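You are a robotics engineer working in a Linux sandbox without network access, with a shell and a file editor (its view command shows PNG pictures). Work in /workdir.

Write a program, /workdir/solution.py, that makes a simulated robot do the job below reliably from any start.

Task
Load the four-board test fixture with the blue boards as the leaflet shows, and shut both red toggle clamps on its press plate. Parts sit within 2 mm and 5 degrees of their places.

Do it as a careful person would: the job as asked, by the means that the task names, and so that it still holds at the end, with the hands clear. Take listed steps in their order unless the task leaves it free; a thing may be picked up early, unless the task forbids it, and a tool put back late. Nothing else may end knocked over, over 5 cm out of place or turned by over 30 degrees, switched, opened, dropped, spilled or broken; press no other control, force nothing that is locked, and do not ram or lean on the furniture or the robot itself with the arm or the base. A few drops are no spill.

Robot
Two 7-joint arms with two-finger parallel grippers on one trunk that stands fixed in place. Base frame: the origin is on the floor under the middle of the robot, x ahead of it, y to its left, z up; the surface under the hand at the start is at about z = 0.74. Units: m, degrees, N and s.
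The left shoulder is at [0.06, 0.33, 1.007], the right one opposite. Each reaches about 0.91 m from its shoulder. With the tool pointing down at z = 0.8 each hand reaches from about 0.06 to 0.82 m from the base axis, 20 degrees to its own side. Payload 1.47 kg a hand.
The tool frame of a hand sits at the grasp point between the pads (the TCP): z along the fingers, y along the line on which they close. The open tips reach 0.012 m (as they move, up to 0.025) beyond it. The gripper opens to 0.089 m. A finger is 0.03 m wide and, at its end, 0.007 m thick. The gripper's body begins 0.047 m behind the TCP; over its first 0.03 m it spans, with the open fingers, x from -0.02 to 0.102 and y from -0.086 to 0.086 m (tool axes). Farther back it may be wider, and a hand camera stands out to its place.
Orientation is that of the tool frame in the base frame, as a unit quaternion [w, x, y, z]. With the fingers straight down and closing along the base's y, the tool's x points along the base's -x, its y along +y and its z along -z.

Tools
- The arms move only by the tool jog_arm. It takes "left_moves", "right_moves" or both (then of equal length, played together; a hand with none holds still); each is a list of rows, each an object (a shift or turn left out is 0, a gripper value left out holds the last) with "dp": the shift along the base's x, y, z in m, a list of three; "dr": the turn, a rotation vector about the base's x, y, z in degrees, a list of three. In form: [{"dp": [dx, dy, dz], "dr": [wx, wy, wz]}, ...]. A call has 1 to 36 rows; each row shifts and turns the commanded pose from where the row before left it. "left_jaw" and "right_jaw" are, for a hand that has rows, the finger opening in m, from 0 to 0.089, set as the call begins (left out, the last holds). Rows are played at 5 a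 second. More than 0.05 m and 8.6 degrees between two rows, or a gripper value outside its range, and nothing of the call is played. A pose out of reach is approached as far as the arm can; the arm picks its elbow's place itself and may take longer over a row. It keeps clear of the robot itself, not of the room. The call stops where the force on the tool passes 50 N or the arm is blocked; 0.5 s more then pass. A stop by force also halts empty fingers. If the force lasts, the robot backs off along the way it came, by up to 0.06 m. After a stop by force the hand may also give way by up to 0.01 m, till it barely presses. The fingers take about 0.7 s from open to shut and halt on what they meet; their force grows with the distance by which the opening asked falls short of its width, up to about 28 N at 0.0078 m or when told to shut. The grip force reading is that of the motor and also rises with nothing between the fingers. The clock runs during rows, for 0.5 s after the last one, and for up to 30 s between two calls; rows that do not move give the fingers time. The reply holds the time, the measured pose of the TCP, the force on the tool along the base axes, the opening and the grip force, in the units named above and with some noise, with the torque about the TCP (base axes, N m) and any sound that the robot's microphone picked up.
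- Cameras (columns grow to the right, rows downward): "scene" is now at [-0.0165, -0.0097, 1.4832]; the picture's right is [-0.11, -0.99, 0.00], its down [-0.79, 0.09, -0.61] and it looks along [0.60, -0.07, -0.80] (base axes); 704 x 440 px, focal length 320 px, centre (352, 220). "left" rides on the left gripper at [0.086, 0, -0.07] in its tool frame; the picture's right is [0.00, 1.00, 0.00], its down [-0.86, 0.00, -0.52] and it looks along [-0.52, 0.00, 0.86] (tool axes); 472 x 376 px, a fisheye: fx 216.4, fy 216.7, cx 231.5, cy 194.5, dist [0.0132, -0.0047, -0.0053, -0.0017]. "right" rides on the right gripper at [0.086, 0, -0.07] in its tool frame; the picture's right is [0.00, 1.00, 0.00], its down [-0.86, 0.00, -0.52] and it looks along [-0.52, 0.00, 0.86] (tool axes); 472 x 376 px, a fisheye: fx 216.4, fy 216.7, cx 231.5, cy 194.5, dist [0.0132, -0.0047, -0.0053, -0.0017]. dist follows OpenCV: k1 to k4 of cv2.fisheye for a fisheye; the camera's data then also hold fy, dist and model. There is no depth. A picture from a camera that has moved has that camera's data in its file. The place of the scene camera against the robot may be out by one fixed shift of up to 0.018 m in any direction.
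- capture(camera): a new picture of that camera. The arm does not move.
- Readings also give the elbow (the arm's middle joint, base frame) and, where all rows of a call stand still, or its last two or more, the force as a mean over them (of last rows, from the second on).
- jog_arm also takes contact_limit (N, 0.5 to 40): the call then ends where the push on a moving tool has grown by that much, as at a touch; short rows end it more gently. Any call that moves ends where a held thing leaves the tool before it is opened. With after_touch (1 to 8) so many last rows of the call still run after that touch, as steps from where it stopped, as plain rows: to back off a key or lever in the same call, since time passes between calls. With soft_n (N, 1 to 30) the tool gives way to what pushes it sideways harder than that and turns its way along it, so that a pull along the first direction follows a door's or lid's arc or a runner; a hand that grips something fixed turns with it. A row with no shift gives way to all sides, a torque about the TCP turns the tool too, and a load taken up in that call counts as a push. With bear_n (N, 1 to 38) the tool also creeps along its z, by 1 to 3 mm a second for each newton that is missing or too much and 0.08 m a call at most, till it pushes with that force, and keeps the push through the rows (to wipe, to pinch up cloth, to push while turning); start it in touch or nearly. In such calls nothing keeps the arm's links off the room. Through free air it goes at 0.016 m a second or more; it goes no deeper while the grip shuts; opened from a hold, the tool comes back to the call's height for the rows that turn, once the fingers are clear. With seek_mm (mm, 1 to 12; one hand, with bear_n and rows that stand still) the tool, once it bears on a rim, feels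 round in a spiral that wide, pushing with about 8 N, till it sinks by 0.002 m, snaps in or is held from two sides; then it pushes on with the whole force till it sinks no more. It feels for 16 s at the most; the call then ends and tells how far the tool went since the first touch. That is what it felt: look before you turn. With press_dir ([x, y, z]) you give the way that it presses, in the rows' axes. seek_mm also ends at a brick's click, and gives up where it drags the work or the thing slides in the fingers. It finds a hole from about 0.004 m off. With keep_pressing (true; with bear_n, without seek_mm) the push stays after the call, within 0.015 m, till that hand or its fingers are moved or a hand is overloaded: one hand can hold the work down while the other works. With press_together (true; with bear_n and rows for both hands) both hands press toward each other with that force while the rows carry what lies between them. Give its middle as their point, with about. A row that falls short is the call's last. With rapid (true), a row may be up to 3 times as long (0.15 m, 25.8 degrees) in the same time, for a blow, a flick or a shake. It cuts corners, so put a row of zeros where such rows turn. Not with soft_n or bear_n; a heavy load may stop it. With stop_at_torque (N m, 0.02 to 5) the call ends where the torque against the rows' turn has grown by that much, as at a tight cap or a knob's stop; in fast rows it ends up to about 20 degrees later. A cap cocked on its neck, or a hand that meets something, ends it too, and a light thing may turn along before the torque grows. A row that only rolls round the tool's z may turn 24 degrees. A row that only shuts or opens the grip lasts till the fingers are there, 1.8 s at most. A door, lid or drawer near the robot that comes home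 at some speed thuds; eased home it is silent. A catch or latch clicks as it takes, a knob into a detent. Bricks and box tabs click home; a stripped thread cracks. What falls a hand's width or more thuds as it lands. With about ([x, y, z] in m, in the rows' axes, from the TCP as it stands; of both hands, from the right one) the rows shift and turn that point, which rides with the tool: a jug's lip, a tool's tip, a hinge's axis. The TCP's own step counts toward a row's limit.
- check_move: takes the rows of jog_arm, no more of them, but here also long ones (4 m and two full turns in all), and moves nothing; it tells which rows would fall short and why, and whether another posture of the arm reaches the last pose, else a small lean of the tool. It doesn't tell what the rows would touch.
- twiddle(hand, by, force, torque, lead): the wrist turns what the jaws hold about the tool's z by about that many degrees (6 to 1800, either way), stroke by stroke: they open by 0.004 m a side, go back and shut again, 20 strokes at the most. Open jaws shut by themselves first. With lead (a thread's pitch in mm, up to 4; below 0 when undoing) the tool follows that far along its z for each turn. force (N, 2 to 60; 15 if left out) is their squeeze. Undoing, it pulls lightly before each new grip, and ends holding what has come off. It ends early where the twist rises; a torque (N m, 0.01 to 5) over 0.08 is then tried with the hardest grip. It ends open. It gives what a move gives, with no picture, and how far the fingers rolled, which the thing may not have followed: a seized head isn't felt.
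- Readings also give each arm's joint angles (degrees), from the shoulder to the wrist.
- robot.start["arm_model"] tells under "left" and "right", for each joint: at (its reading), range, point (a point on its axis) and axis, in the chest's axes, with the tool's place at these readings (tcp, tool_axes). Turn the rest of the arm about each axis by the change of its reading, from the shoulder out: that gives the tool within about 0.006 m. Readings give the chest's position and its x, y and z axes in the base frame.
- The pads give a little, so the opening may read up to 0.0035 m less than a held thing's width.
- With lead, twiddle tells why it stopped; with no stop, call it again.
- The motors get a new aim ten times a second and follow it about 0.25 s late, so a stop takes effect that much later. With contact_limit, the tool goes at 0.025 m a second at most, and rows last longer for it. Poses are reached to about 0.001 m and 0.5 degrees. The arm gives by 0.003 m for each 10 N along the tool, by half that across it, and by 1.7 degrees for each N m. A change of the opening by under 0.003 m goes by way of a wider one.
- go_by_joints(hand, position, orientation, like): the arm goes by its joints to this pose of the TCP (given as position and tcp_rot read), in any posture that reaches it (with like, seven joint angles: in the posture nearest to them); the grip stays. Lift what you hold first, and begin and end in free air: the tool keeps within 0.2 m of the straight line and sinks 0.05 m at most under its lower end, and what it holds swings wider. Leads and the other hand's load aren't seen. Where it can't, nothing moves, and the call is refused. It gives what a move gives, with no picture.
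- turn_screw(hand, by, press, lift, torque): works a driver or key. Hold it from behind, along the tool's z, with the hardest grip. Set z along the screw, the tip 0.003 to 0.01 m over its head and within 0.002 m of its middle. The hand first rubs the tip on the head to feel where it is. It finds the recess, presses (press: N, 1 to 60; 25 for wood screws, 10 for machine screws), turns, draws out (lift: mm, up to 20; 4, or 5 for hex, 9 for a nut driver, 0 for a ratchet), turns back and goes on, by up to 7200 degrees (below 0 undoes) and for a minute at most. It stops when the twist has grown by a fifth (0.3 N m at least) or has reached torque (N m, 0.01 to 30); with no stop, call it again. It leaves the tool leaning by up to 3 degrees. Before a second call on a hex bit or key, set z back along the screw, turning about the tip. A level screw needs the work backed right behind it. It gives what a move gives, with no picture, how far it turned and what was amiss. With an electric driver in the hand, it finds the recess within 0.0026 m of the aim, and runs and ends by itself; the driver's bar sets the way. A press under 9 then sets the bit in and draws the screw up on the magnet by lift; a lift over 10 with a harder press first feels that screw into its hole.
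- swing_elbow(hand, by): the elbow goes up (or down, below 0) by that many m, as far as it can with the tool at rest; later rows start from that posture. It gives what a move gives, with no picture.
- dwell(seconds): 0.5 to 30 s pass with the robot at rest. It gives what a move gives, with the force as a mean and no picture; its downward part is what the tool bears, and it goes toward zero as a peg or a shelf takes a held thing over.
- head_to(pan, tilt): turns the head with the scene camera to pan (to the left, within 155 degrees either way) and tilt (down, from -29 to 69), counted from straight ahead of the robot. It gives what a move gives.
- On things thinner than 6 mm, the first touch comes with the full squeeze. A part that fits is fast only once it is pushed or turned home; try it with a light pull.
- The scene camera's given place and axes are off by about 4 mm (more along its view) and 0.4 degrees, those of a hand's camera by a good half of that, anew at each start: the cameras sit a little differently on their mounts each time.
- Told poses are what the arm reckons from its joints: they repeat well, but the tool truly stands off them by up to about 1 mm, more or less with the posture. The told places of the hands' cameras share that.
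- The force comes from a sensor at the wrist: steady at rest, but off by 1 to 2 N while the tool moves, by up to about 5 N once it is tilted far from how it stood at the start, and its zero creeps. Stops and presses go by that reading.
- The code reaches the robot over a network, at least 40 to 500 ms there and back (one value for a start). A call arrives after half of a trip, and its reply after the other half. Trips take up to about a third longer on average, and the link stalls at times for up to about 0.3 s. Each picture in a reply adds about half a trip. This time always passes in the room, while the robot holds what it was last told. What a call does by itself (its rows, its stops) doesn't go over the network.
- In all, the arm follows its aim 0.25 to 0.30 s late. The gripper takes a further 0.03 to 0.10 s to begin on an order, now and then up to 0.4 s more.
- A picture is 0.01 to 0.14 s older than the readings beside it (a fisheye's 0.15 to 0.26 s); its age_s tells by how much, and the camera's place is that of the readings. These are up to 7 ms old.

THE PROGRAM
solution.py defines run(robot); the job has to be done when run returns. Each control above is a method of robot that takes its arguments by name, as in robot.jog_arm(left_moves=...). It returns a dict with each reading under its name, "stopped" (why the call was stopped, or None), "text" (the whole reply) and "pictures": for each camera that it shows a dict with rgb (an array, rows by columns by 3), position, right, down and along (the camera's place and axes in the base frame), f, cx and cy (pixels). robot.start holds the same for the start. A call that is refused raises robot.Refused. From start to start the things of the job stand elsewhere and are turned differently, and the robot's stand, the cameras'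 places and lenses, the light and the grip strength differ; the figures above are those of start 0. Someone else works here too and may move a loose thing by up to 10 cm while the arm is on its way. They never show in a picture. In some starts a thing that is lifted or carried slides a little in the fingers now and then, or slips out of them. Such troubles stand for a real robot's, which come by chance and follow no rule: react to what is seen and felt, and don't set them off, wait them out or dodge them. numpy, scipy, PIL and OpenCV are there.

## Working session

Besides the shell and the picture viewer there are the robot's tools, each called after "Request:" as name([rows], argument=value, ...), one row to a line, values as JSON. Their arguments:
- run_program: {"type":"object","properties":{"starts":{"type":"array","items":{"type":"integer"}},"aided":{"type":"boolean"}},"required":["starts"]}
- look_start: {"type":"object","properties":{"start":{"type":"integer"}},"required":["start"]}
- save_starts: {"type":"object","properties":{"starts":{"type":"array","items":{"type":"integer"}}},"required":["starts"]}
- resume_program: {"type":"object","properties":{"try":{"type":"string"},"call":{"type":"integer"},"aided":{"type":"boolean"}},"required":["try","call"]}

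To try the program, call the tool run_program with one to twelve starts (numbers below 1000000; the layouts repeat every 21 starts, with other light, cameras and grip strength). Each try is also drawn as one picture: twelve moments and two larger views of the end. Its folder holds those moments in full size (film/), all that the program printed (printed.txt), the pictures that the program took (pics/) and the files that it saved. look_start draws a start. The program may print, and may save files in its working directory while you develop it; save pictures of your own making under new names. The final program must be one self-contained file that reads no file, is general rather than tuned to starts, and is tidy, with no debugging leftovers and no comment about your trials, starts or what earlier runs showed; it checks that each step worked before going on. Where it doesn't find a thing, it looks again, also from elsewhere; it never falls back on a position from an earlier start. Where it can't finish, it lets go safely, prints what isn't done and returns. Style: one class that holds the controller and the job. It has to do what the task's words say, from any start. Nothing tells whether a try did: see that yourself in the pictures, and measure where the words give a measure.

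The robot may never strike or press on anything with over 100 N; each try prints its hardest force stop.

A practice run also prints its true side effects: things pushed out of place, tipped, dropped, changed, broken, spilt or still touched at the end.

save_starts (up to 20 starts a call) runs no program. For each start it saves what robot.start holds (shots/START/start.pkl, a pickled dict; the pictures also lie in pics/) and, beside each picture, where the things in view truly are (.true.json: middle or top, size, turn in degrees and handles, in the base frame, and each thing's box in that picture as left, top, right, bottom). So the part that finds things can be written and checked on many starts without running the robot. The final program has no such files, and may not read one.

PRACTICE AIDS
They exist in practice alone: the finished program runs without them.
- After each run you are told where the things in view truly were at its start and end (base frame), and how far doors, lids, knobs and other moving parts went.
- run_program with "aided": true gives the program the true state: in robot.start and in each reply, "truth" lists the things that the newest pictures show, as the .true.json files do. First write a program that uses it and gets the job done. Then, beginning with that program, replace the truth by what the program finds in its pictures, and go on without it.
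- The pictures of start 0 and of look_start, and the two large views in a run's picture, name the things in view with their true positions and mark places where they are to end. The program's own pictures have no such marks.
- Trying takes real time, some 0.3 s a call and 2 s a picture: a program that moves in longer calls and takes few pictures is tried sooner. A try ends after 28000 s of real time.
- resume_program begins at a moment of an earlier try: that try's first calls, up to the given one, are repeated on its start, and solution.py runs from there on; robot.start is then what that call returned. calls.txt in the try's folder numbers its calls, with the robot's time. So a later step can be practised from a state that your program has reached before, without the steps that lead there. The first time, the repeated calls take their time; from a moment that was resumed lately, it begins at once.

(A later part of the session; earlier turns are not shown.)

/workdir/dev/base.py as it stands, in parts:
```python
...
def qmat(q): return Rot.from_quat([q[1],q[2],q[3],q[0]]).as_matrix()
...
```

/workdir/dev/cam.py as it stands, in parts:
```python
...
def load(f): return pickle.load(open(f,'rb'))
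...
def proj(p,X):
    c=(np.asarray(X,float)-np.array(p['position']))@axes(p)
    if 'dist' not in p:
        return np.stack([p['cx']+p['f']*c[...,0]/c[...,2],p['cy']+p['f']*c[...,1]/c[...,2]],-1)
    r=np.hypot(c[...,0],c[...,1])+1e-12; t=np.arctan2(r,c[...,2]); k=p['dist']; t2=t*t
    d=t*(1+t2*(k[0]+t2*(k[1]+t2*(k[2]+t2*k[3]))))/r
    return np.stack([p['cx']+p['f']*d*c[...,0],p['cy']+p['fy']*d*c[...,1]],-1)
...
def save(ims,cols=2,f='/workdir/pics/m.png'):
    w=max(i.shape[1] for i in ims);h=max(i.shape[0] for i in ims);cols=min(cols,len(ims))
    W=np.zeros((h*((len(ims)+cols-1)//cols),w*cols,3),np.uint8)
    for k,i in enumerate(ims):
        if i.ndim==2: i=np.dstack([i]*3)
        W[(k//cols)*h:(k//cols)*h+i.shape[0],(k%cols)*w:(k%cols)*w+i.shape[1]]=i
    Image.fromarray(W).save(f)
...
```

```bash
cd /workdir; mkdir -p src; cat > src/a_geom.py <<'EOF'
from types import SimpleNamespace

import cv2
import numpy as np
from scipy import ndimage
from scipy.spatial.transform import Rotation

# ------------------------------------------------------------------ poses and boxes

UP = np.array([0.0, 0.0, 1.0])


def pose(position=(0, 0, 0), rotation=None):
    result = np.eye(4)
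    result[:3, 3] = position
    if rotation is not None:
        result[:3, :3] = rotation
    return result


def turn(axis, degrees):
    return pose(rotation=Rotation.from_euler(axis, degrees, degrees=True).as_matrix())


def shift(x=0.0, y=0.0, z=0.0):
    return pose((x, y, z))


def twist(six):
    return pose(six[:3], Rotation.from_rotvec(six[3:]).as_matrix())


def inverse(frame):
    return pose(-frame[:3, :3].T @ frame[:3, 3], frame[:3, :3].T)


def apply(frame, points):
    return np.asarray(points) @ frame[:3, :3].T + frame[:3, 3]


def unit(vectors):
    return vectors / (np.linalg.norm(vectors, axis=-1, keepdims=True) + 1e-12)


def rotation_between(start, end):
    """Rotation vector in the base frame, in degrees."""
    return np.degrees(Rotation.from_matrix(end[:3, :3] @ start[:3, :3].T).as_rotvec())


def gap(a, b):
    """Distance and angle between two poses."""
    return np.linalg.norm(a[:3, 3] - b[:3, 3]), np.linalg.norm(rotation_between(a, b))


def blend(a, b, part):
    spin = Rotation.from_rotvec(np.radians(rotation_between(a, b)) * part).as_matrix()
    return pose(a[:3, 3] + (b[:3, 3] - a[:3, 3]) * part, spin @ a[:3, :3])


def heading(frame):
    return np.degrees(np.arctan2(frame[1, 0], frame[0, 0]))


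def lean(frame):
    return np.degrees(np.arccos(np.clip(frame[2, 2], -1, 1)))


def box(x, y, z):
    """A box as (pose, half sizes), from its span along each axis; one number n means -n to n."""
    spans = np.array([(-s, s) if np.isscalar(s) else sorted(s) for s in (x, y, z)], float)
    return pose(spans.mean(1)), (spans[:, 1] - spans[:, 0]) / 2


def placed(frame, boxes, grow=0.0):
    return [(frame @ middle, half + grow) for middle, half in boxes]


def hidden(points, eye, boxes):
    """Which points are hidden from the eye by one of the boxes."""
    result = np.zeros(len(points), bool)
    for middle, half in boxes:
        into = inverse(middle)
        start = apply(into, points)
        way = apply(into, eye) - start
        way[np.abs(way) < 1e-9] = 1e-9
        low, high = (-half - start) / way, (half - start) / way
        enter, leave = np.minimum(low, high).max(1), np.maximum(low, high).min(1)
        result |= (np.maximum(enter, 0) + 0.004 < np.minimum(leave, 1))
    return result


# ------------------------------------------------------------------ the gripper

def finger_reach(width):
    """How far the finger tips stand beyond the TCP at this opening."""
    return 0.0252 - 2.1 * max(width - 0.01, 0) ** 2


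def finger_boxes(width):
    tip, inner, boxes = finger_reach(width), width / 2, []
    for side in (-1, 1):
        boxes += [box(0.015, (side * inner, side * (inner + 0.007)), (tip - 0.042, tip)),
                  box(0.010, (side * inner, side * (inner + 0.0135)), (tip - 0.05, tip - 0.009)),
                  box(0.016, (side * inner, side * (inner + 0.026)), (tip - 0.08, tip - 0.04)),
                  box(0.008, (side * inner, side * (0.055 + 0.36 * width)), (tip - 0.1, tip - 0.052))]
    return boxes


PALM = [box((-0.024, 0.030), 0.052, (-0.10, -0.047))]
WRIST = [box(0.04, 0.052, (-0.16, -0.10)), box((-0.06, -0.03), 0.017, (-0.125, -0.08)),
         box((0.07, 0.11), 0.014, (-0.102, -0.066)), box((0.03, 0.075), 0.006, (-0.13, -0.085)),
         box(0.055, 0.055, (-0.30, -0.16))]
CAMERA = pose((0.086, 0, -0.07)) @ turn('y', -31.1) @ turn('z', 90)
EOF
cat > src/b_vision.py <<'EOF'


# ------------------------------------------------------------------ pictures

def make_view(picture, mount=np.eye(4), blockers=()):
    """A picture with its camera; mount corrects the camera's told place."""
    left, _, right = np.linalg.svd(np.array([picture[k] for k in ('right', 'down', 'along')], float).T)
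    told = pose(picture['position'], left @ right)
    rgb = np.asarray(picture['rgb'], np.float32)
    rows, columns = rgb.shape[:2]
    level = np.median(rgb[rows // 8:rows * 2 // 3, columns // 5:-columns // 5].mean(2))
    return SimpleNamespace(
        told=told, frame=told @ mount, rgb=rgb / max(level, 30.0), blockers=list(blockers),
        focal=np.array([picture['f'], picture.get('fy', picture['f'])], float),
        centre=np.array([picture['cx'], picture['cy']], float), dist=picture.get('dist'))


def lens_gain(view, angle):
    return 1 + np.polyval(list(view.dist[::-1]) + [0], angle * angle)


def project(view, points, frame=None):
    local = apply(inverse(view.frame if frame is None else frame), points)
    if view.dist is None:
        return view.centre + view.focal * local[..., :2] / np.maximum(local[..., 2:], 1e-6)
    radius = np.linalg.norm(local[..., :2], axis=-1, keepdims=True) + 1e-12
    angle = np.minimum(np.arctan2(radius, local[..., 2:]), 1.4)
    return view.centre + view.focal * local[..., :2] * angle * lens_gain(view, angle) / radius


def in_picture(view, pixels, border=6):
    size = np.array(view.rgb.shape[1::-1])
    inside = np.all((pixels > border) & (pixels < size - 1 - border), -1)
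    if view.dist is not None:
        inside &= np.linalg.norm(pixels - view.centre, axis=-1) < size[0] / 2 - 4 - border
    return inside


def in_sight(view, points, blockers=()):
    return in_picture(view, project(view, points)) & ~hidden(points, view.frame[:3, 3], [*view.blockers, *blockers])


def sample(image, pixels):
    flat = pixels.reshape(-1, 2).astype(np.float32)
    rows = np.resize(flat, (len(flat) // 1000 + 1, 1000, 2))
    values = cv2.remap(image, rows, None, cv2.INTER_LINEAR, borderMode=cv2.BORDER_REPLICATE)
    return values.reshape(-1, image.shape[2])[:len(flat)].reshape(*pixels.shape[:-1], -1)


# ------------------------------------------------------------------ edge models
# An edge is a row of: point, tangent, the normals of its two faces, the colour weights by which its inner side
# stands out (zero: any change of colour), and whether it shows only as an outline of its body.

def line(start, end, face, outward, colour, outline=False, spacing=0.004):
    start, end = np.array(start, float), np.array(end, float)
    count = max(2, int(round(np.linalg.norm(end - start) / spacing)))
    points = start + np.outer((np.arange(count) + 0.75) / (count + 0.5), end - start)
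    rest = np.r_[unit(end - start), face, outward, colour, outline]
    return np.c_[points, np.tile(rest, (count, 1))]


def rectangle(x, y, z, colour, spacing=0.004, facing=1):
    middle, half = box(x, y, (z, z))
    corners = middle[:3, 3] + half * np.array([(-1, -1, 0), (1, -1, 0), (1, 1, 0), (-1, 1, 0), (-1, -1, 0)])
    return np.vstack([line(a, b, facing * UP, np.cross(unit(b - a), UP), colour, False, spacing)
                      for a, b in zip(corners, corners[1:])])


def circle(x, y, z, radius, colour, count=12, facing=1):
    angles = np.arange(count) * 2 * np.pi / count
    outward = np.c_[np.cos(angles), np.sin(angles), np.zeros(count)]
    return np.c_[(x, y, z) + radius * outward, np.cross(UP, outward), np.tile(facing * UP, (count, 1)), outward,
                 np.tile(np.r_[colour, 0], (count, 1))]


def outline(body, colour, spacing=0.004):
    """The twelve edges of a box, each of which counts where it bounds the box in the picture."""
    middle, half = body
    edges, axes = [], np.eye(3)
    for along in range(3):
        for first in (-1, 1):
            for second in (-1, 1):
                a, b = first * axes[along - 1], second * axes[along - 2]
                at, reach = middle[:3, 3] + (a + b) * half, axes[along] * half
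                edges.append(line(at - reach, at + reach, a, b, colour, True, spacing))
    return np.vstack(edges)


def visible_edges(model, frame, view, blockers=()):
    """The model's edges that show in the view: their rows, pixels and outward directions in the picture."""
    eye = apply(inverse(frame), view.frame[:3, 3])
    edges = model.edges(eye) if callable(model.edges) else model.edges
    toward = unit(eye - edges[:, :3])
    first, second = (toward * edges[:, 6:9]).sum(1), (toward * edges[:, 9:12]).sum(1)
    edges = edges[np.where(edges[:, 15] > 0, first * second < 0, first > 0.15)]
    edges = edges[~hidden(edges[:, :3], eye, model.solids)]
    edges = edges[in_sight(view, apply(frame, edges[:, :3]), blockers)]
    points = edges[:, :3]
    pixels = project(view, apply(frame, points))
    along = unit(project(view, apply(frame, points + 1e-4 * edges[:, 3:6])) - pixels)
    outward = edges[:, 9:12] + edges[:, 6:9] * edges[:, 15:]
    across = along[:, ::-1] * (1, -1)
    side = ((project(view, apply(frame, points + 1e-4 * outward)) - pixels) * across).sum(1)
    return edges, pixels, across * np.sign(side)[:, None]


def contrast(change, colour):
    """How strongly a change of colour from inside to outside fits an edge's weights."""
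    return np.where(colour.any(-1), -(change * colour).sum(-1), 2.5 * np.linalg.norm(change, axis=-1))


def match_edges(model, frame, view, reach, blockers=()):
    """Looks across each visible edge for its place in the picture."""
    edges, pixels, across = visible_edges(model, frame, view, blockers)
    if not len(edges):
        return SimpleNamespace(view=view, points=edges[:, :3], pixels=pixels, across=across, strength=np.zeros(0))
    steps = np.arange(-reach - 3, reach + 3.01, 0.5)
    spots = pixels[:, None] + steps[:, None] * across[:, None]
    sideways = across[:, None, ::-1] * (1, -1)
    profile = np.mean([sample(view.rgb, spots + s * sideways) for s in (-1, 0, 1)], 0)
    change = ndimage.gaussian_filter1d(profile, 1.4, axis=1, order=1, mode='nearest') * 6
    response = contrast(change, edges[:, None, 12:15])
    peak = (response >= np.roll(response, 1, 1)) & (response >= np.roll(response, -1, 1)) & (np.abs(steps) <= reach)
    merit = np.where(peak, np.minimum(response, 1.5) * np.exp(-0.5 * (steps / reach) ** 2), 0)
    best, row = np.clip(merit.argmax(1), 1, len(steps) - 2), np.arange(len(edges))
    before, at, after = (response[row, best + k] for k in (-1, 0, 1))
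    offset = steps[best] + 0.25 * np.clip((after - before) / np.maximum(2 * at - before - after, 1e-6), -1, 1)
    return SimpleNamespace(view=view, points=edges[:, :3], pixels=pixels + offset[:, None] * across, across=across,
                           strength=np.where(merit.max(1) > 0, at, 0))


def fit(model, frame, views, freedom, reaches=(4, 3, 2, 1.5), blockers=(), mount_freedom=None):
    """Moves the model till its edges lie on those of the pictures.

    freedom is the doubt about the first guess along and about the model's axes (m, degrees). With mount_freedom
    the camera's mount is fitted too. quality is the share of the visible edges that were found in place.
    """
    doubt = np.array([*freedom, *(mount_freedom or ())], float).reshape(-1, 3)
    doubt[1::2] = np.radians(doubt[1::2])
    doubt = doubt.ravel()
    state, starts = np.zeros(len(doubt)), [view.frame for view in views]

    def unpack(x):
        x = x * doubt
        return frame @ twist(x[:6]), twist(x[6:]) if mount_freedom else np.eye(4)

    def misses(x):
        moved, mount = unpack(x)
        return np.concatenate([((project(m.view, apply(moved, m.points), start @ mount) - m.pixels) * m.across).sum(1)
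                               for m, start in zip(matches, starts)])

    for reach in reaches:
        moved, mount = unpack(state)
        matches = [match_edges(model, moved, SimpleNamespace(**{**vars(view), 'frame': view.frame @ mount}), reach,
                               blockers) for view in views]
        strength = np.concatenate([m.strength for m in matches])
        if len(strength) < 12:
            return SimpleNamespace(frame=frame, mount=np.eye(4), quality=0.0, count=0)
        trust = np.clip((strength - 0.1) / 0.5, 0, 1)
        miss = misses(state)
        slope = np.array([(misses(state + 1e-3 * e) - miss) / 1e-3 for e in np.eye(len(state))]).T
        step = np.zeros(len(state))
        for width in (reach, reach / 2, reach / 3, reach / 4, reach / 4):
            weight = trust / (1 + ((miss + slope @ step) / width) ** 2) ** 2
            step = -np.linalg.solve(slope.T @ (slope * weight[:, None]) + np.eye(len(state)),
                                    slope.T @ (weight * miss) + state)
        state = state + step
    found = (np.abs(misses(state)) < 0.8) & (strength > 0.2)
    moved, mount = unpack(state)
    return SimpleNamespace(frame=moved, mount=mount, quality=found.mean(), count=int(found.sum()))


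def sweep(model, frames, views, radius, blockers=()):
    """Slides each of the poses over the bench within the radius; gives (score, pose), the best first."""
    per_pixel = min(np.linalg.norm(v.frame[:3, 3] - frames[0][:3, 3]) / v.focal[0] for v in views)
    ticks = np.linspace(-radius, radius, 2 * min(int(np.ceil(radius / (2 * per_pixel))), 10) + 1)
    moves = np.stack(np.meshgrid(ticks, ticks), -1).reshape(-1, 2)
    blur = max(1.3, 0.6 * (ticks[1] - ticks[0]) / per_pixel)
    slopes = [np.dstack(np.gradient(cv2.GaussianBlur(v.rgb, (0, 0), blur), axis=(1, 0))) * 2.5 * blur for v in views]
    results = []
    for frame in frames:
        total, count = np.zeros(len(moves)), 20
        for view, slope in zip(views, slopes):
            edges, pixels, across = visible_edges(model, frame, view, blockers)
            if not len(edges):
                continue
            points = apply(frame, edges[:, :3])
            drift = np.stack([(project(view, points + 1e-3 * e) - pixels) / 1e-3 for e in np.eye(3)[:2]])
            spots = pixels + np.tensordot(moves, drift, 1)
            change = (sample(slope[..., :3], spots) * across[:, :1] + sample(slope[..., 3:], spots) * across[:, 1:])
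            total += np.clip(contrast(change, edges[:, 12:15]), -0.6, 0.6).sum(1)
            count += len(edges)
        results.append((total.max() / count, shift(*moves[total.argmax()]) @ frame))
    return sorted(results, key=lambda result: -result[0])
EOF
cat > dev/dims.py <<'EOF'
import sys,pickle; sys.path.insert(0,'dev')
exec(open('src/a_geom.py').read()); exec(open('src/b_vision.py').read())
from cam import save
from base import qmat
from scipy.optimize import least_squares
LIGHT=np.array([1,1,1.])*0.8; DARK=-LIGHT; BLUE=np.array([-1.5,-1.5,3.]); BROWN=np.array([3.,-3,0]); GOLD=np.array([2.,2,-4]); CLEAR=np.array([0,-7.,7]); GREY=np.array([4.,-3,0])
def getview(n,hand,mount=np.eye(4)):
    p=pickle.load(open('runs/'+n+'.pkl','rb')); r=p['reading']
    tool=pose(r[hand+'_position'],qmat(r[hand+'_tcp_rot']))
    v=make_view(p,mount,placed(tool,finger_boxes(r[hand+'_grip_width'])+PALM,0.003)); v.raw=p['rgb']; v.tool=tool; return v
def draw(model,frame,view,sc=3,crop=True,reach=1.5,blockers=()):
    m=match_edges(model,frame,view,reach,blockers); px=project(view,apply(frame,m.points)); miss=((px-m.pixels)*m.across).sum(1)
    im=cv2.resize((255*np.clip(view.rgb*0.5,0,1)**0.8).astype(np.uint8),None,fx=sc,fy=sc,interpolation=cv2.INTER_CUBIC)
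    for p,s,d in zip(px,m.strength,miss):
        c=(0,255,0) if s>0.2 and abs(d)<0.8 else (255,255,0) if s>0.2 else (255,0,0)
        cv2.circle(im,tuple(int(round(((a+.5)*sc-.5)*16)) for a in p),14,c,-1,cv2.LINE_AA,4)
    if crop and len(px):
        lo=np.maximum((px.min(0)-10)*sc,0).astype(int); hi=((px.max(0)+10)*sc).astype(int); im=im[lo[1]:hi[1],lo[0]:hi[0]]
    return im
def joint(items,mount,fit_mount=True,reaches=(4,3,2,1.5,1.5),viewdoubt=1.0):
    """items: dict(build,dims,free,frame,views). fits dims, poses, mount and a small error for each view"""
    for it in items: it['keys']=[k for k in it['dims'] if k not in it.get('fixed',())]
    views=[v for it in items for v in it['views']]
    n=6+sum(6+len(it['keys']) for it in items)+6*len(views); x=np.zeros(n)
    def unpack(x):
        M=mount@twist(x[:6]*1e-3); k=6; out=[]
        for it in items:
            fr=it['frame']@twist(x[k:k+6]*1e-3); k+=6
            d=dict(it['dims']); 
            for key in it['keys']: d[key]+=x[k]; k+=1
            out.append((fr,d))
        return M,out,x[k:].reshape(-1,6)
    B=lambda it,d:it['build'](SimpleNamespace(**{k:v*1e-3 for k,v in d.items()}))
    sig=np.r_[[3,3,3,5,5,5] if fit_mount else [1e-3]*6,np.concatenate([np.r_[it.get('free',[10,10,10,.1,.1,50]),[2]*len(it['keys'])] for it in items]),np.tile(np.array([.4,.4,.4,1,1,1])*viewdoubt,len(views))]
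    for reach in reaches:
        M,out,ve=unpack(x); ms=[]; j=0
        for it,(fr,d) in zip(items,out):
            mod=B(it,d)
            for v in it['views']:
                v.frame=v.told@M@twist(ve[j]*1e-3); j+=1
                m=match_edges(mod,fr,v,reach)
                idx=np.array([np.argmin(np.abs(mod.edges[:,:3]-p).sum(1)) for p in m.points],int); ms.append((m,idx))
        def res(x):
            M,out,ve=unpack(x); r=[]; j=0
            for it,(fr,d) in zip(items,out):
                E=B(it,d).edges
                for v in it['views']:
                    m,idx=ms[j]; r.append(((project(v,apply(fr,E[idx,:3]),v.told@M@twist(ve[j]*1e-3))-m.pixels)*m.across).sum(1)); j+=1
            return np.concatenate(r)
        tr=np.clip((np.concatenate([m.strength for m,_ in ms])-.1)/.5,0,1); r0=res(x)
        J=np.array([(res(x+1e-3*e)-r0)/1e-3 for e in np.eye(n)]).T; st=np.zeros(n)
        for w in (reach,reach/2,reach/3,reach/4,reach/4):
            W=tr/(1+((r0+J@st)/w)**2)**2*3
            st=-np.linalg.solve(J.T@(J*W[:,None])+np.diag(sig**-2.),J.T@(W*r0)+x/sig**2)
        x=x+st
    M,out,ve=unpack(x); r=res(x); print('median miss',np.median(np.abs(r[tr>.5])).round(3),'mount',np.round(M[:3,3]*1e3,2),rotation_between(np.eye(4),M).round(2),'view err',ve.std(0).round(2))
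    for it,(fr,d) in zip(items,out):
        it['frame']=fr; it['dims']=d; it['model']=B(it,d); print(fr[:3,3].round(4),round(heading(fr),2),round(lean(fr),2),{k:round(float(v),2) for k,v in d.items()})
    return M
_line=line
def line(start,end,face,outward,colour,outline=False,spacing=0.004):
    L=np.linalg.norm(np.array(end,float)-np.array(start,float)); key=(LC[0],LC[1]); LC[1]+=1
    n=CNT.setdefault(key,max(2,int(round(L/spacing))))
    return _line(start,end,face,outward,colour,outline,L/n)
CNT={};LC=[None,0]
def builder(f):
    def g(d):
        LC[0]=f.__name__;LC[1]=0
        return f(d)
    return g
@builder
def fixture(d):
    E=[rectangle((i*d.pitch-d.pad,i*d.pitch+d.pad),(j*d.pitch-d.pad,j*d.pitch+d.pad),d.padz,GOLD,0.01)[::2] for i in np.arange(16)-7.5 for j in (-1,0,1)]
    E.append(rectangle(d.L,d.W,0,GREY,0.008)); S=[]
    for s in (-1,1):
        E+=[circle(s*d.bx,d.by,0,d.br,GOLD,16),circle(s*d.bx,d.by,0,d.hr,DARK,16)]
        b=box((s*d.k0,s*d.k1),d.kw,(0,d.kh)); S+=[b,box((s*.12,s*.205),.012,(.04,.11))]
        E+=[line((s*d.k0,-d.kw,0),(s*d.k0,d.kw,0),(-s,0,0),(0,0,-1),DARK,True)]
        for t in (-1,1): E+=[line((s*d.k0,t*d.kw,0),(s*d.k0,t*d.kw,d.kh),(-s,0,0),(0,t,0),DARK,True),line((s*d.k0,t*d.kw,0),(s*d.k1,t*d.kw,0),(0,t,0),(0,0,-1),DARK,True),line((s*d.k0,t*d.kw,d.kh),(s*d.k1,t*d.kw,d.kh),(0,t,0),(0,0,1),DARK,True)]
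    return SimpleNamespace(edges=np.vstack(E),solids=S)
@builder
def board(d):
    relay=box(d.rx,d.ry,(d.t,d.h)); con=box(d.cx,(d.cy0,d.cy1),(d.t,d.cz))
    E=[rectangle(d.L,d.W,d.t,BLUE,0.003),outline(relay,-BLUE*.7+DARK*.5,0.003),rectangle(d.cx,(d.cy0,d.cy1),d.cz,LIGHT,0.003)]
    for s in (-1,1): E+=[circle(s*d.hx,-d.hy,d.t,d.ro,GOLD*.6,16),circle(s*d.hx,-d.hy,d.t,d.ri,DARK*1.5,10)]
    return SimpleNamespace(edges=np.vstack(E),solids=[relay,con])
@builder
def nest(d):
    g=box(d.gx,d.gy,(d.t,d.h))
    E=[rectangle(d.L,d.W,d.t,BROWN,0.008),outline(g,-BROWN*.7+DARK*.5),rectangle((-d.lx,d.lx),(-d.ly0,-d.ly1),d.t,LIGHT)]
    for s in (-1,1):
        E+=[circle(s*d.hx,d.hy,d.t,d.hr,-BROWN,16)]
        E+=[circle(s*d.bx+i*d.px,t*d.by+j*d.py,d.dz,d.dr,LIGHT) for t in (-1,1) for i in (-1,1) for j in (-1,1)]
    return SimpleNamespace(edges=np.vstack(E),solids=[g])
@builder
def plate(d):
    g=box(d.gx,d.gy,(d.g0,d.h)); legs=[box((s*d.lx0,s*d.lx1),d.ly,(d.t,d.g0)) for s in (-1,1)]
    E=[outline(box(d.L,d.W,(d.b,d.t)),CLEAR,0.008),outline(g,DARK)]+[outline(l,DARK) for l in legs]
    for s in (-1,1):
        E+=[circle(s*d.hx,d.hy,d.t,d.hr,-CLEAR,12),circle(s*d.sx,d.sy1,d.t+d.sz,d.sr,DARK),circle(s*d.sx,-d.sy0,d.t+d.sz,d.sr,DARK)]
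    return SimpleNamespace(edges=np.vstack(E),solids=[g]+legs)
@builder
def holder(d):
    g=box(d.L,d.W,(0,d.h))
    return SimpleNamespace(edges=outline(g,DARK),solids=[box((s*.025-.006,s*.025+.006),.006,(0,.077)) for s in (-1,1)]+[g])
EOF
cat > dev/m2.py <<'EOF'
exec(open('dev/dims.py').read())
G=lambda l,h='right':[getview(n,h) for n in l]
A='005_start1/';Bq='006_start1/'
items=[dict(build=fixture,dims=dict(pitch=8,pad=2.2,padz=0.1,L=160,W=85,bx=106,by=52,br=9,hr=5.5,k0=125,k1=160,kw=19,kh=39),frame=shift(.638,0,.781)@turn('z',-90),views=G([A+'fix0',A+'fix1',A+'fix2',A+'clamp0',A+'clamp1',Bq+'fix3',Bq+'fix4',Bq+'fix5'])),
dict(build=board,dims=dict(L=35,W=22,t=1.6,h=17.6,rx=12,ry=8,cx=20,cy0=14,cy1=20.5,cz=7.6,hx=29,hy=16,ro=4,ri=2),fixed=['t'],frame=shift(.358,-.006,.74)@turn('z',7.5),free=[10,10,.01,.1,.1,50],views=G([A+f'board{i}' for i in (0,1,2,4,6)]+[Bq+f'board{i}' for i in (7,8,9,10)])),
dict(build=plate,dims=dict(L=120,W=70,b=27,t=33,gx=45,gy=6,g0=53,h=65,lx0=35,lx1=45,ly=6,hx=106,hy=52,hr=6,sx=108,sy0=56,sy1=28,sz=1,sr=3),frame=shift(.5025,-.3367,.74)@turn('z',-152.3),free=[10,10,.01,.1,.1,50],views=G([A+'plate0']+[Bq+f'plate{i}' for i in (5,6,7,8,9)])),
dict(build=holder,dims=dict(L=45,W=15,h=20),frame=shift(.758,-.3,.74)@turn('z',-90),free=[10,10,.01,.1,.1,50],views=G([A+'post0',A+'clamp1']+[Bq+f'post{i}' for i in (1,2,3)]))]
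M=twist(np.array([-3.3e-3,-1e-3,2.5e-3,0,0,0]))
M=joint(items,M); M=joint(items,M,reaches=(2,1.5,1.5)); np.save('dev/M1r.npy',M)
it2=[dict(build=nest,dims=dict(L=120,W=70,t=5,h=25,gx=5,gy=25,lx=19,ly0=57,ly1=67,hx=106,hy=52,hr=5.5,bx=52,by=31,px=29,py=16,dz=11,dr=4.5),frame=shift(.525,.39,.74)@turn('z',157.6),free=[10,10,.01,.1,.1,50],views=G([A+f'nest{i}' for i in (0,1,2)]+[Bq+f'nest{i}' for i in (7,8,9,10,11)],'left'))]
M=twist(np.array([1.6e-3,1e-3,1e-3,0,0,0]))
M=joint(it2,M); M=joint(it2,M,reaches=(2,1.5,1.5)); np.save('dev/M1l.npy',M)
D=lambda it,i,sc:draw(it['model'],it['frame'],it['views'][i],sc)
save([D(items[0],1,2.5),D(it2[0],4,2.2),D(items[2],2,2),np.hstack([D(items[1],7,3.5)[:300],D(items[3],4,3.5)[:300]])],2)
EOF
time python3 dev/m2.py
```

```text
median miss 0.125 mount [-2.93  0.03  3.99] [-0.06  0.08  0.07] view err [0.18 0.15 0.19 0.18 0.28 0.17]
[ 0.6382 -0.      0.7824] -90.16 0.0 {'pitch': 8.02, 'pad': 2.04, 'padz': -0.21, 'L': 158.88, 'W': 83.89, 'bx': 106.15, 'by': 52.05, 'br': 8.98, 'hr': 4.8, 'k0': 123.66, 'k1': 160.0, 'kw': 19.71, 'kh': 37.28}
[ 0.3584 -0.0065  0.74  ] 7.33 0.0 {'L': 34.99, 'W': 22.01, 't': 1.6, 'h': 17.21, 'rx': 11.8, 'ry': 7.91, 'cx': 20.08, 'cy0': 13.54, 'cy1': 20.52, 'cz': 7.42, 'hx': 28.82, 'hy': 15.81, 'ro': 3.88, 'ri': 2.22}
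[ 0.5024 -0.337   0.74  ] -152.52 0.0 {'L': 119.9, 'W': 69.89, 'b': 26.64, 't': 34.98, 'gx': 44.48, 'gy': 6.67, 'g0': 51.79, 'h': 63.57, 'lx0': 33.75, 'lx1': 44.56, 'ly': 6.15, 'hx': 104.07, 'hy': 51.54, 'hr': 4.06, 'sx': 107.78, 'sy0': 53.9, 'sy1': 30.24, 'sz': 0.42, 'sr': 1.52}
[ 0.7585 -0.3     0.74  ] -90.2 0.0 {'L': 44.98, 'W': 15.96, 'h': 19.2}
median miss 0.125 mount [-2.94  0.02  4.13] [-0.06  0.08  0.06] view err [0.18 0.15 0.19 0.18 0.27 0.16]
[ 0.6382 -0.      0.7824] -90.15 0.0 {'pitch': 8.01, 'pad': 2.04, 'padz': -0.22, 'L': 158.8, 'W': 83.84, 'bx': 106.09, 'by': 52.02, 'br': 8.98, 'hr': 4.79, 'k0': 123.59, 'k1': 160.0, 'kw': 19.71, 'kh': 37.22}
[ 0.3584 -0.0065  0.74  ] 7.34 0.0 {'L': 34.96, 'W': 22.0, 't': 1.6, 'h': 17.19, 'rx': 11.79, 'ry': 7.9, 'cx': 20.07, 'cy0': 13.53, 'cy1': 20.51, 'cz': 7.41, 'hx': 28.8, 'hy': 15.79, 'ro': 3.88, 'ri': 2.22}
[ 0.5024 -0.337   0.74  ] -152.51 0.0 {'L': 119.74, 'W': 69.8, 'b': 26.63, 't': 35.04, 'gx': 44.41, 'gy': 6.66, 'g0': 51.78, 'h': 63.57, 'lx0': 33.7, 'lx1': 44.52, 'ly': 6.15, 'hx': 103.82, 'hy': 51.43, 'hr': 4.0, 'sx': 107.76, 'sy0': 53.95, 'sy1': 30.16, 'sz': 0.5, 'sr': 1.59}
[ 0.7585 -0.3     0.74  ] -90.19 0.0 {'L': 44.95, 'W': 15.95, 'h': 19.18}
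median miss 0.169 mount [ 1.33  0.73 -1.45] [-0.11 -0.03  0.02] view err [0.13 0.11 0.1  0.3  0.23 0.18]
[0.5258 0.3902 0.74  ] 157.47 0.0 {'L': 119.57, 'W': 69.72, 't': 5.35, 'h': 25.23, 'gx': 5.53, 'gy': 25.29, 'lx': 20.22, 'ly0': 57.02, 'ly1': 66.83, 'hx': 105.22, 'hy': 51.52, 'hr': 4.99, 'bx': 51.85, 'by': 30.88, 'px': 28.86, 'py': 15.92, 'dz': 11.26, 'dr': 4.14}
median miss 0.169 mount [ 1.34  0.78 -1.53] [-0.12 -0.03  0.02] view err [0.13 0.1  0.1  0.31 0.23 0.17]
[0.5258 0.3901 0.74  ] 157.47 0.0 {'L': 119.53, 'W': 69.7, 't': 5.5, 'h': 25.36, 'gx': 5.53, 'gy': 25.28, 'lx': 20.23, 'ly0': 57.0, 'ly1': 66.81, 'hx': 105.19, 'hy': 51.5, 'hr': 4.98, 'bx': 51.84, 'by': 30.87, 'px': 28.85, 'py': 15.92, 'dz': 11.4, 'dr': 4.14}Traceback (most recent call last):
  File "/workdir/dev/m2.py", line 14, in <module>
    save([D(items[0],1,2.5),D(it2[0],4,2.2),D(items[2],2,2),np.hstack([D(items[1],7,3.5)[:300],D(items[3],4,3.5)[:300]])],2)
                                                            ~~~~~~~~~^^^^^^^^^^^^^^^^^^^^^^^^^^^^^^^^^^^^^^^^^^^^^^^^^^^
    return _nx.concatenate(arrs, 1, dtype=dtype, casting=casting)
           ~~~~~~~~~~~~~~~^^^^^^^^^^^^^^^^^^^^^^^^^^^^^^^^^^^^^^^
ValueError: all the input array dimensions except for the concatenation axis must match exactly, but along dimension 0, the array at index 0 has size 273 and the array at index 1 has size 300

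real	0m48.278s
user	0m48.405s
sys	0m0.504s
```

View /workdir/pics/m.png

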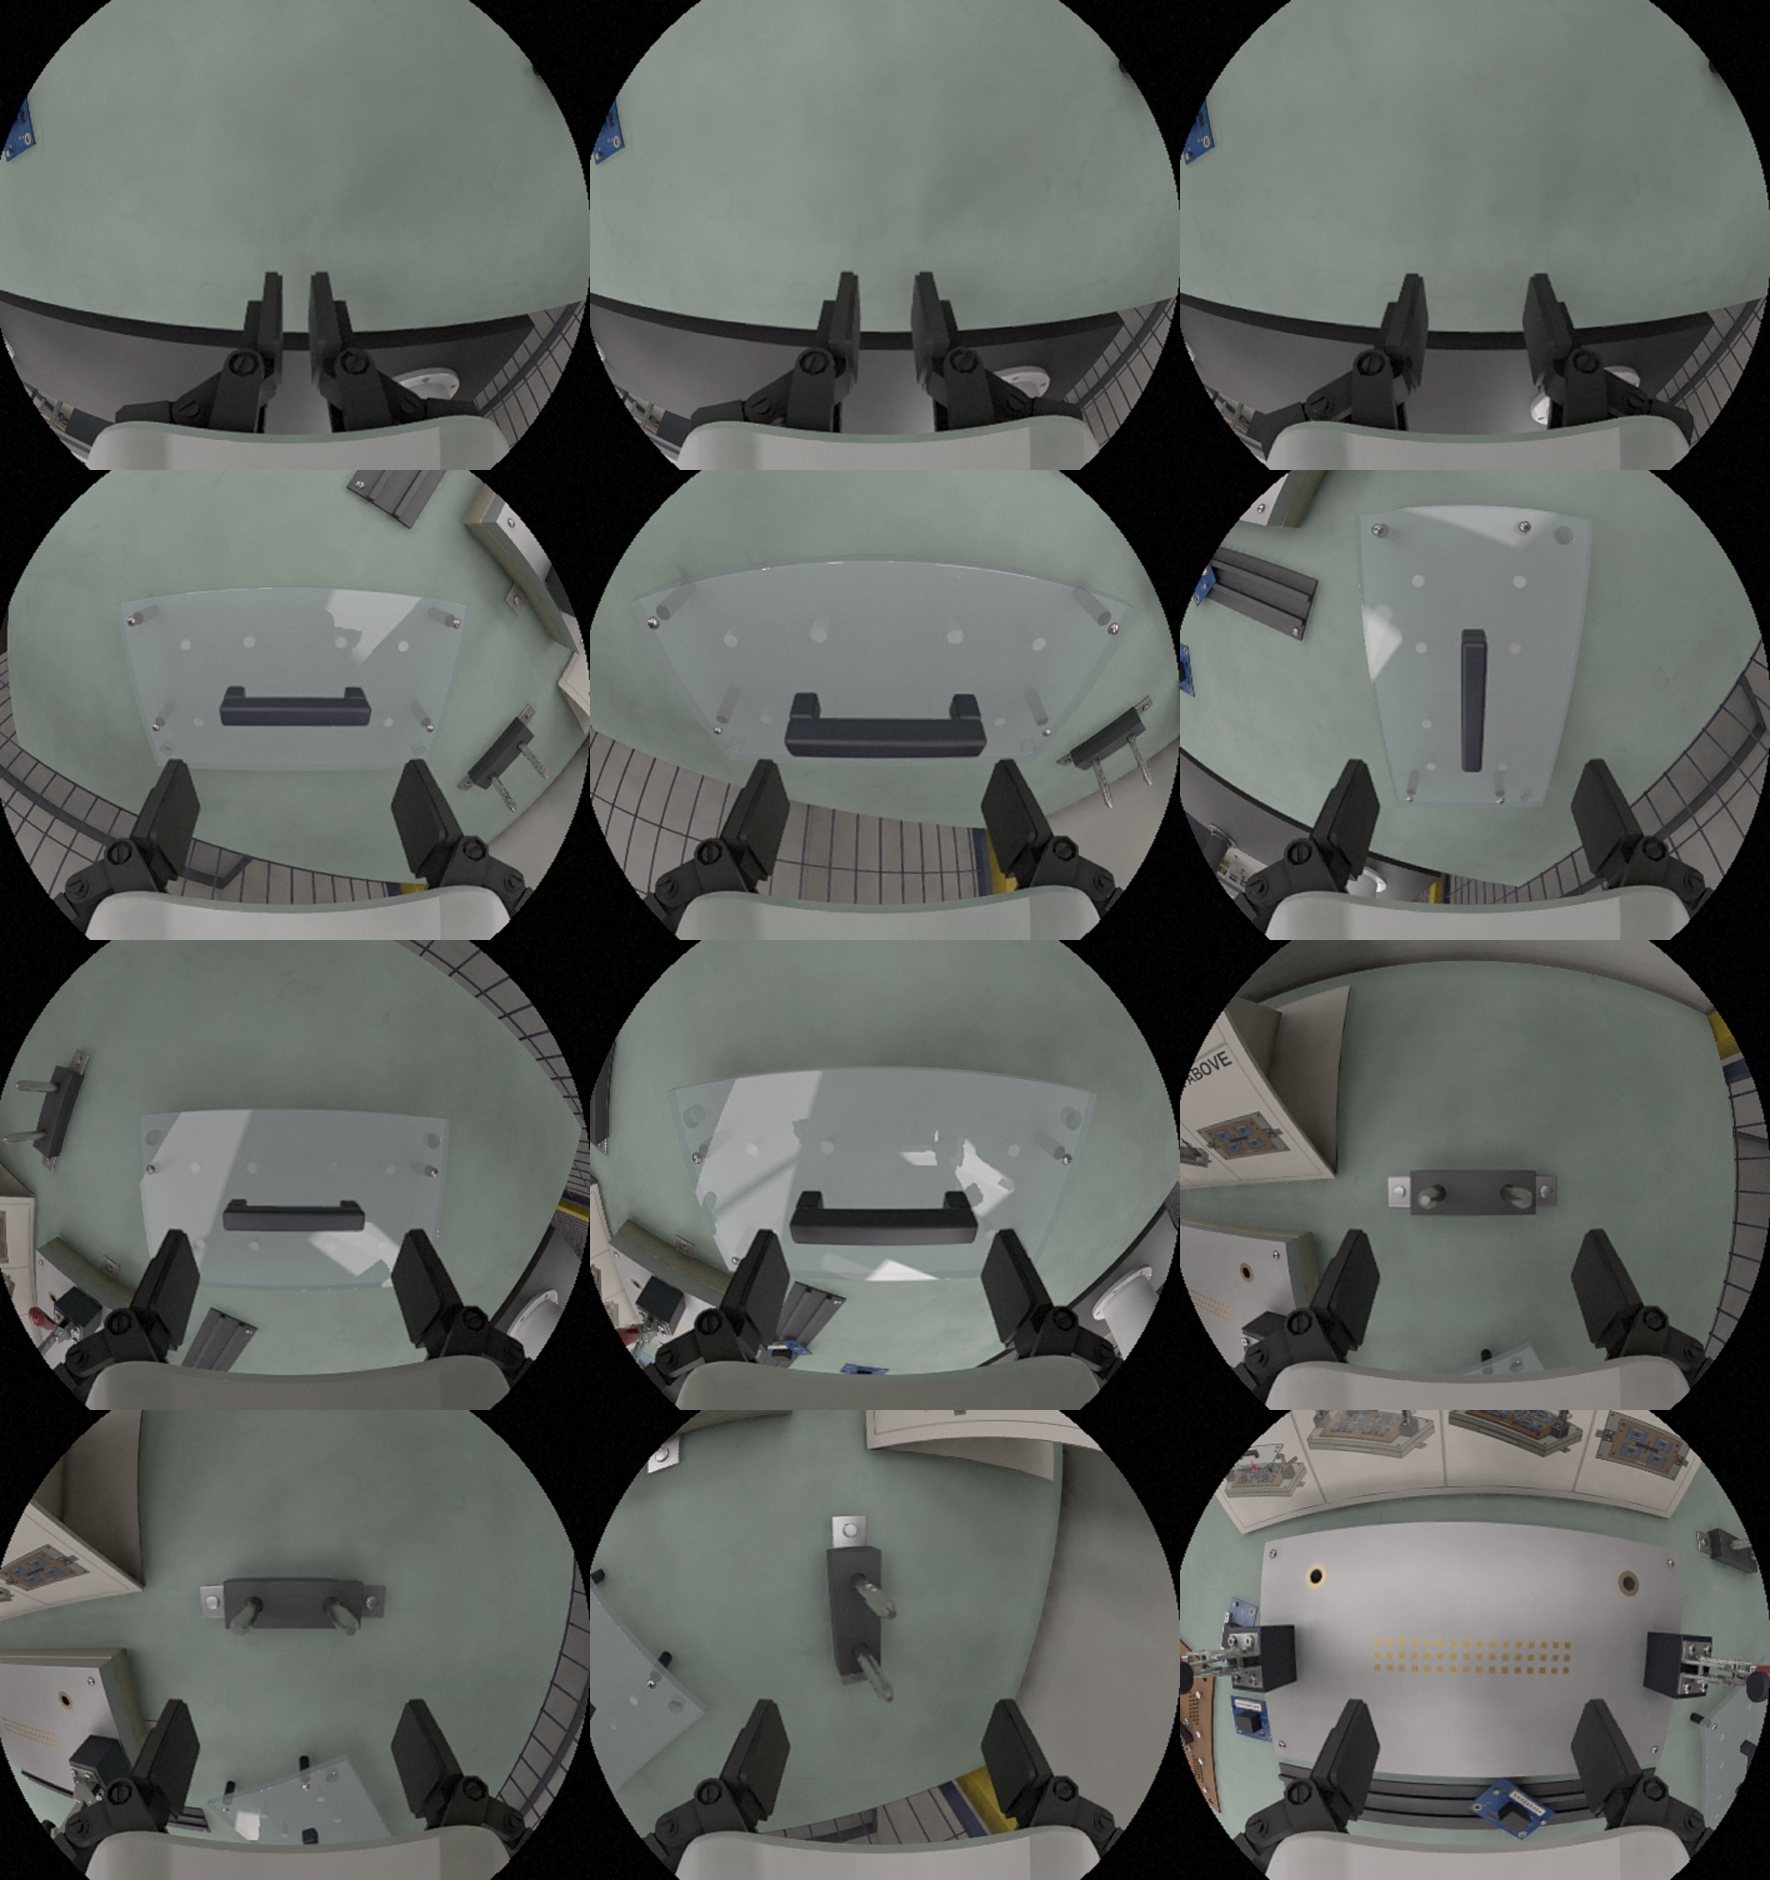

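```bash
cd /workdir
cat > src/c_models.py <<'EOF'


# ------------------------------------------------------------------ the parts
# Each part has x along its length, y toward the back of the fixture and its origin in the middle of its underside;
# the fixture's origin is in the middle of its top.

LIGHT, BLUE, BROWN, GOLD, CLEAR, GREY, RED, ANY = np.array(
    [(0.8, 0.8, 0.8), (-1.5, -1.5, 3), (3, -3, 0), (2, 2, -4), (0, -7, 7), (4, -3, 0), (3, -1.5, -1.5), (0, 0, 0)], float)
DARK = -LIGHT
SIDES = (-1, 1)
FIXTURE_HEIGHT = 0.042
BUSHES = [(side * 0.106, 0.052) for side in SIDES]
SLOTS = [(side * 0.052, row * 0.031) for row in (1, -1) for side in SIDES]
SLOT_HEIGHT = 0.011
POST_LENGTH = 0.073
CLAMP_PIVOT, CLAMP_OPEN = (0.135, 0.045), 58.0


def fixture_model():
    edges = [rectangle((x - 0.002, x + 0.002), (y - 0.002, y + 0.002), 0, GOLD, 0.01)[::2]
             for x in 0.008 * (np.arange(16) - 7.5) for y in (-0.008, 0, 0.008)]
    edges.append(rectangle(0.1588, 0.0838, 0, GREY, 0.008))
    solids = []
    for side, (x, y) in zip(SIDES, BUSHES):
        inner, outer, half, top = side * 0.1236, side * 0.162, 0.0197, 0.0375
        solids += [box((inner, outer), half, (0, top)), box((inner, side * 0.21), 0.012, (top, 0.11))]
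        edges += [circle(x, y, 0, 0.009, GOLD, 16), circle(x, y, 0, 0.0048, DARK, 16),
                  line((inner, -half, 0), (inner, half, 0), (-side, 0, 0), -UP, DARK, True)]
        for end in SIDES:
            foot, face = (inner, end * half, 0), (0, end, 0)
            edges += [line(foot, (inner, end * half, top), (-side, 0, 0), face, DARK, True),
                      line(foot, (side * 0.155, end * half, 0), face, -UP, DARK, True)]
    return SimpleNamespace(name='fixture', edges=np.vstack(edges), solids=solids)


def holder_model():
    body = box(0.045, 0.016, (0, 0.0192))
    posts = [box((side * 0.019, side * 0.031), 0.006, (0, 0.077)) for side in SIDES]
    return SimpleNamespace(name='post holder', edges=outline(body, DARK), solids=[body] + posts)


def post_model():
    def edges(eye):
        toward = unit(eye * (1, 1, 0))
        sideways = np.cross(UP, toward)
        flanks = [line(0.005 * side * sideways + 0.003 * UP, 0.005 * side * sideways + 0.062 * UP, toward,
                       side * sideways, ANY, False, 0.002) for side in SIDES]
        foot = circle(0, 0, 0.001, 0.005, ANY, 48)
        return np.vstack(flanks + [foot[foot[:, 9:12] @ toward > 0.2]])

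    return SimpleNamespace(name='guide post', edges=edges, solids=[], bulk=[box(0.005, 0.005, (0, POST_LENGTH))])


def nest_model():
    grip = box(0.0055, 0.0253, (0.005, 0.025))
    edges = [rectangle(0.12, 0.07, 0.005, BROWN, 0.008), outline(grip, 0.5 * DARK - 0.7 * BROWN),
             rectangle(0.0202, (-0.067, -0.057), 0.005, LIGHT)]
    edges += [circle(x, y, 0.005, 0.0051, -BROWN, 16) for x, y in BUSHES]
    edges += [circle(x + i * 0.029, y + j * 0.016, SLOT_HEIGHT, 0.00415, LIGHT)
              for x, y in SLOTS for i in SIDES for j in SIDES]
    return SimpleNamespace(name='probe nest', edges=np.vstack(edges), solids=[grip], top=0.005,
                           bulk=[box(0.12, 0.07, (0, 0.005)), box(0.085, 0.051, (0.005, SLOT_HEIGHT)), grip])


def board_model():
    card = box(0.035, 0.022, (0, 0.0016))
    relay, plug = box(0.0119, 0.008, (0.0016, 0.0173)), box(0.0201, (0.0136, 0.0206), (0.0016, 0.0075))
    edges = [rectangle(0.035, 0.022, 0.0016, BLUE, 0.003), outline(relay, 0.5 * DARK - 0.7 * BLUE, 0.003),
             rectangle(0.0201, (0.0136, 0.0206), 0.0075, LIGHT, 0.003)]
    for side in SIDES:
        edges += [circle(side * 0.029, -0.016, 0.0016, 0.0039, 0.6 * GOLD, 16),
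                  circle(side * 0.029, -0.016, 0.0016, 0.0022, 1.5 * DARK, 10)]
    return SimpleNamespace(name='board', edges=np.vstack(edges), solids=[relay, plug], top=0.0016,
                           bulk=[card, plug, relay])


def plate_model():
    sheet, bar = box(0.1198, 0.0698, (0.027, 0.035)), box(0.0444, 0.0067, (0.0518, 0.0637))
    stems = [box((side * 0.0337, side * 0.0445), 0.0062, (0.035, 0.0518)) for side in SIDES]
    screws = np.array([(side * 0.108, y, 0.0355) for side in SIDES for y in (-0.054, 0.030)])
    legs = [box((x - 0.004, x + 0.004), (y - 0.004, y + 0.004), (0, 0.027)) for x, y, _ in screws]
    edges = [outline(sheet, CLEAR, 0.008), outline(bar, DARK)] + [outline(stem, DARK) for stem in stems]
    return SimpleNamespace(name='press plate', edges=np.vstack(edges), solids=[bar] + stems, screws=screws, top=0.035,
                           bulk=[sheet, box(0.078, 0.038, (0.0076, 0.027)), *legs, *stems, bar])


def lever_model():
    """The red grip of a clamp, with z from its pivot to its end."""
    def edges(eye):
        toward = unit(eye * (1, 1, 0))
        sideways = np.cross(UP, toward)
        return np.vstack([line(0.0068 * side * sideways + 0.05 * UP, 0.0072 * side * sideways + 0.074 * UP, toward,
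                               side * sideways, RED, False, 0.002) for side in SIDES])

    return SimpleNamespace(name='clamp lever', edges=edges, solids=[])


FIXTURE, HOLDER, POST, NEST, BOARD, PLATE, LEVER = (
    make() for make in (fixture_model, holder_model, post_model, nest_model, board_model, plate_model, lever_model))
EOF
cat > dev/lib.py <<'EOF'
import sys,pickle,glob,os,time,json; sys.path.insert(0,'/workdir/dev')
for _f in sorted(glob.glob('/workdir/src/*.py')): exec(compile(open(_f).read(),_f,'exec'))
from cam import save,grid
from base import qmat
np.set_printoptions(precision=4,suppress=True,linewidth=170)
def getview(n,hand,mount=np.eye(4)):
    p=pickle.load(open('runs/'+n+'.pkl','rb')); r=p['reading']
    tool=pose(r[hand+'_position'],qmat(r[hand+'_tcp_rot']))
    v=make_view(p,mount,placed(tool,finger_boxes(r[hand+'_grip_width'])+PALM,0.003)); v.raw=p['rgb']; v.tool=tool; return v
def draw(model,frame,view,sc=3,crop=True,reach=1.5,blockers=(),im=None):
    m=match_edges(model,frame,view,reach,blockers); px=project(view,apply(frame,m.points)); miss=((px-m.pixels)*m.across).sum(1)
    if im is None: im=cv2.resize((255*np.clip(view.rgb*0.5,0,1)**0.8).astype(np.uint8),None,fx=sc,fy=sc,interpolation=cv2.INTER_CUBIC)
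    for p,s,d in zip(px,m.strength,miss):
        c=(0,255,0) if s>0.2 and abs(d)<0.8 else (255,255,0) if s>0.2 else (255,0,0)
        cv2.circle(im,tuple(int(round(((a+.5)*sc-.5)*16)) for a in p),14,c,-1,cv2.LINE_AA,4)
    if crop and len(px):
        g=10 if crop is True else crop
        lo=np.maximum((px.min(0)-g)*sc,0).astype(int); hi=((px.max(0)+g)*sc).astype(int); im=im[lo[1]:hi[1],lo[0]:hi[0]]
    return im
def show(f): return f'{np.round(f[:3,3]*1e3,1)} yaw {heading(f):.2f} lean {lean(f):.2f}'
EOF
python3 - <<'EOF'
exec(open('dev/lib.py').read())
Mr=np.load('dev/M1r.npy');Ml=np.load('dev/M1l.npy')
A='005_start1/';B='006_start1/'
ims=[]
for mod,fr,ns,h,sc in [(FIXTURE,shift(.638,0,.782)@turn('z',-90),[A+'fix1',A+'fix0',A+'fix2',B+'fix3',B+'fix4',B+'fix5'],'right',2.2),(NEST,shift(.5258,.39,.74)@turn('z',157.5),[B+f'nest{i}' for i in (8,7,9,10,11)],'left',2),(PLATE,shift(.5024,-.337,.74)@turn('z',-152.5),[B+f'plate{i}' for i in (5,6,7,8,9)],'right',2.2),(BOARD,shift(.3584,-.0065,.74)@turn('z',7.3),[B+'board9',B+'board7',B+'board8',A+'board0',A+'board6'],'right',4.5)]:
    for i,n in enumerate(ns):
        v=getview(n,h,Mr if h=='right' else Ml); t=time.time()
        r=fit(mod,fr@shift(.001,-.001,.001),[v],[.01,.01,.01,5,5,5]); print(n,show(r.frame),round(r.quality,2),r.count,round(time.time()-t,2))
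        if i==0: ims.append(draw(mod,r.frame,v,sc))
save(ims,2)
EOF
```

```text
005_start1/fix1 [637.8  -0.3 783. ] yaw -90.16 lean 0.03 1.0 418 0.02
005_start1/fix0 [638.4   0.2 782.3] yaw -90.13 lean 0.05 0.96 348 0.02
005_start1/fix2 [638.3  -0.5 782.5] yaw -90.20 lean 0.17 1.0 409 0.02
006_start1/fix3 [637.9   0.1 781.9] yaw -90.22 lean 0.16 0.96 396 0.02
006_start1/fix4 [638.5  -0.1 782.1] yaw -90.14 lean 0.08 1.0 404 0.02
006_start1/fix5 [638.2   0.1 782.2] yaw -90.16 lean 0.10 0.99 395 0.02
006_start1/nest8 [525.8 390.6 740. ] yaw 157.44 lean 0.13 0.89 344 0.01
006_start1/nest7 [526.2 390.2 739.4] yaw 157.48 lean 0.07 0.95 356 0.02
006_start1/nest9 [525.5 390.4 739.6] yaw 157.45 lean 0.06 0.93 362 0.01
006_start1/nest10 [525.8 389.9 740.1] yaw 157.48 lean 0.14 0.95 312 0.02
006_start1/nest11 [525.8 389.7 739.7] yaw 157.48 lean 0.11 0.97 355 0.01
006_start1/plate5 [ 502.5 -337.   739.7] yaw -152.54 lean 0.06 0.9 146 0.01
006_start1/plate6 [ 502.6 -336.8  740.2] yaw -152.52 lean 0.01 0.95 160 0.01
006_start1/plate7 [ 502.5 -337.1  740.1] yaw -152.58 lean 0.28 0.93 149 0.01
006_start1/plate8 [ 502.6 -337.2  740. ] yaw -152.51 lean 0.17 0.86 125 0.01
006_start1/plate9 [ 502.  -336.9  739.8] yaw -152.47 lean 0.25 0.9 142 0.01
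006_start1/board9 [358.5  -6.9 739.9] yaw 7.39 lean 0.28 0.9 167 0.01
006_start1/board7 [358.4  -6.9 739.3] yaw 7.27 lean 0.44 0.92 179 0.01
006_start1/board8 [358.2  -6.5 739.3] yaw 7.25 lean 0.42 0.88 170 0.01
005_start1/board0 [358.7  -6.3 739.6] yaw 7.31 lean 0.42 0.84 163 0.01
005_start1/board6 [359.4  -6.  739.7] yaw 7.34 lean 0.22 0.88 151 0.01
```

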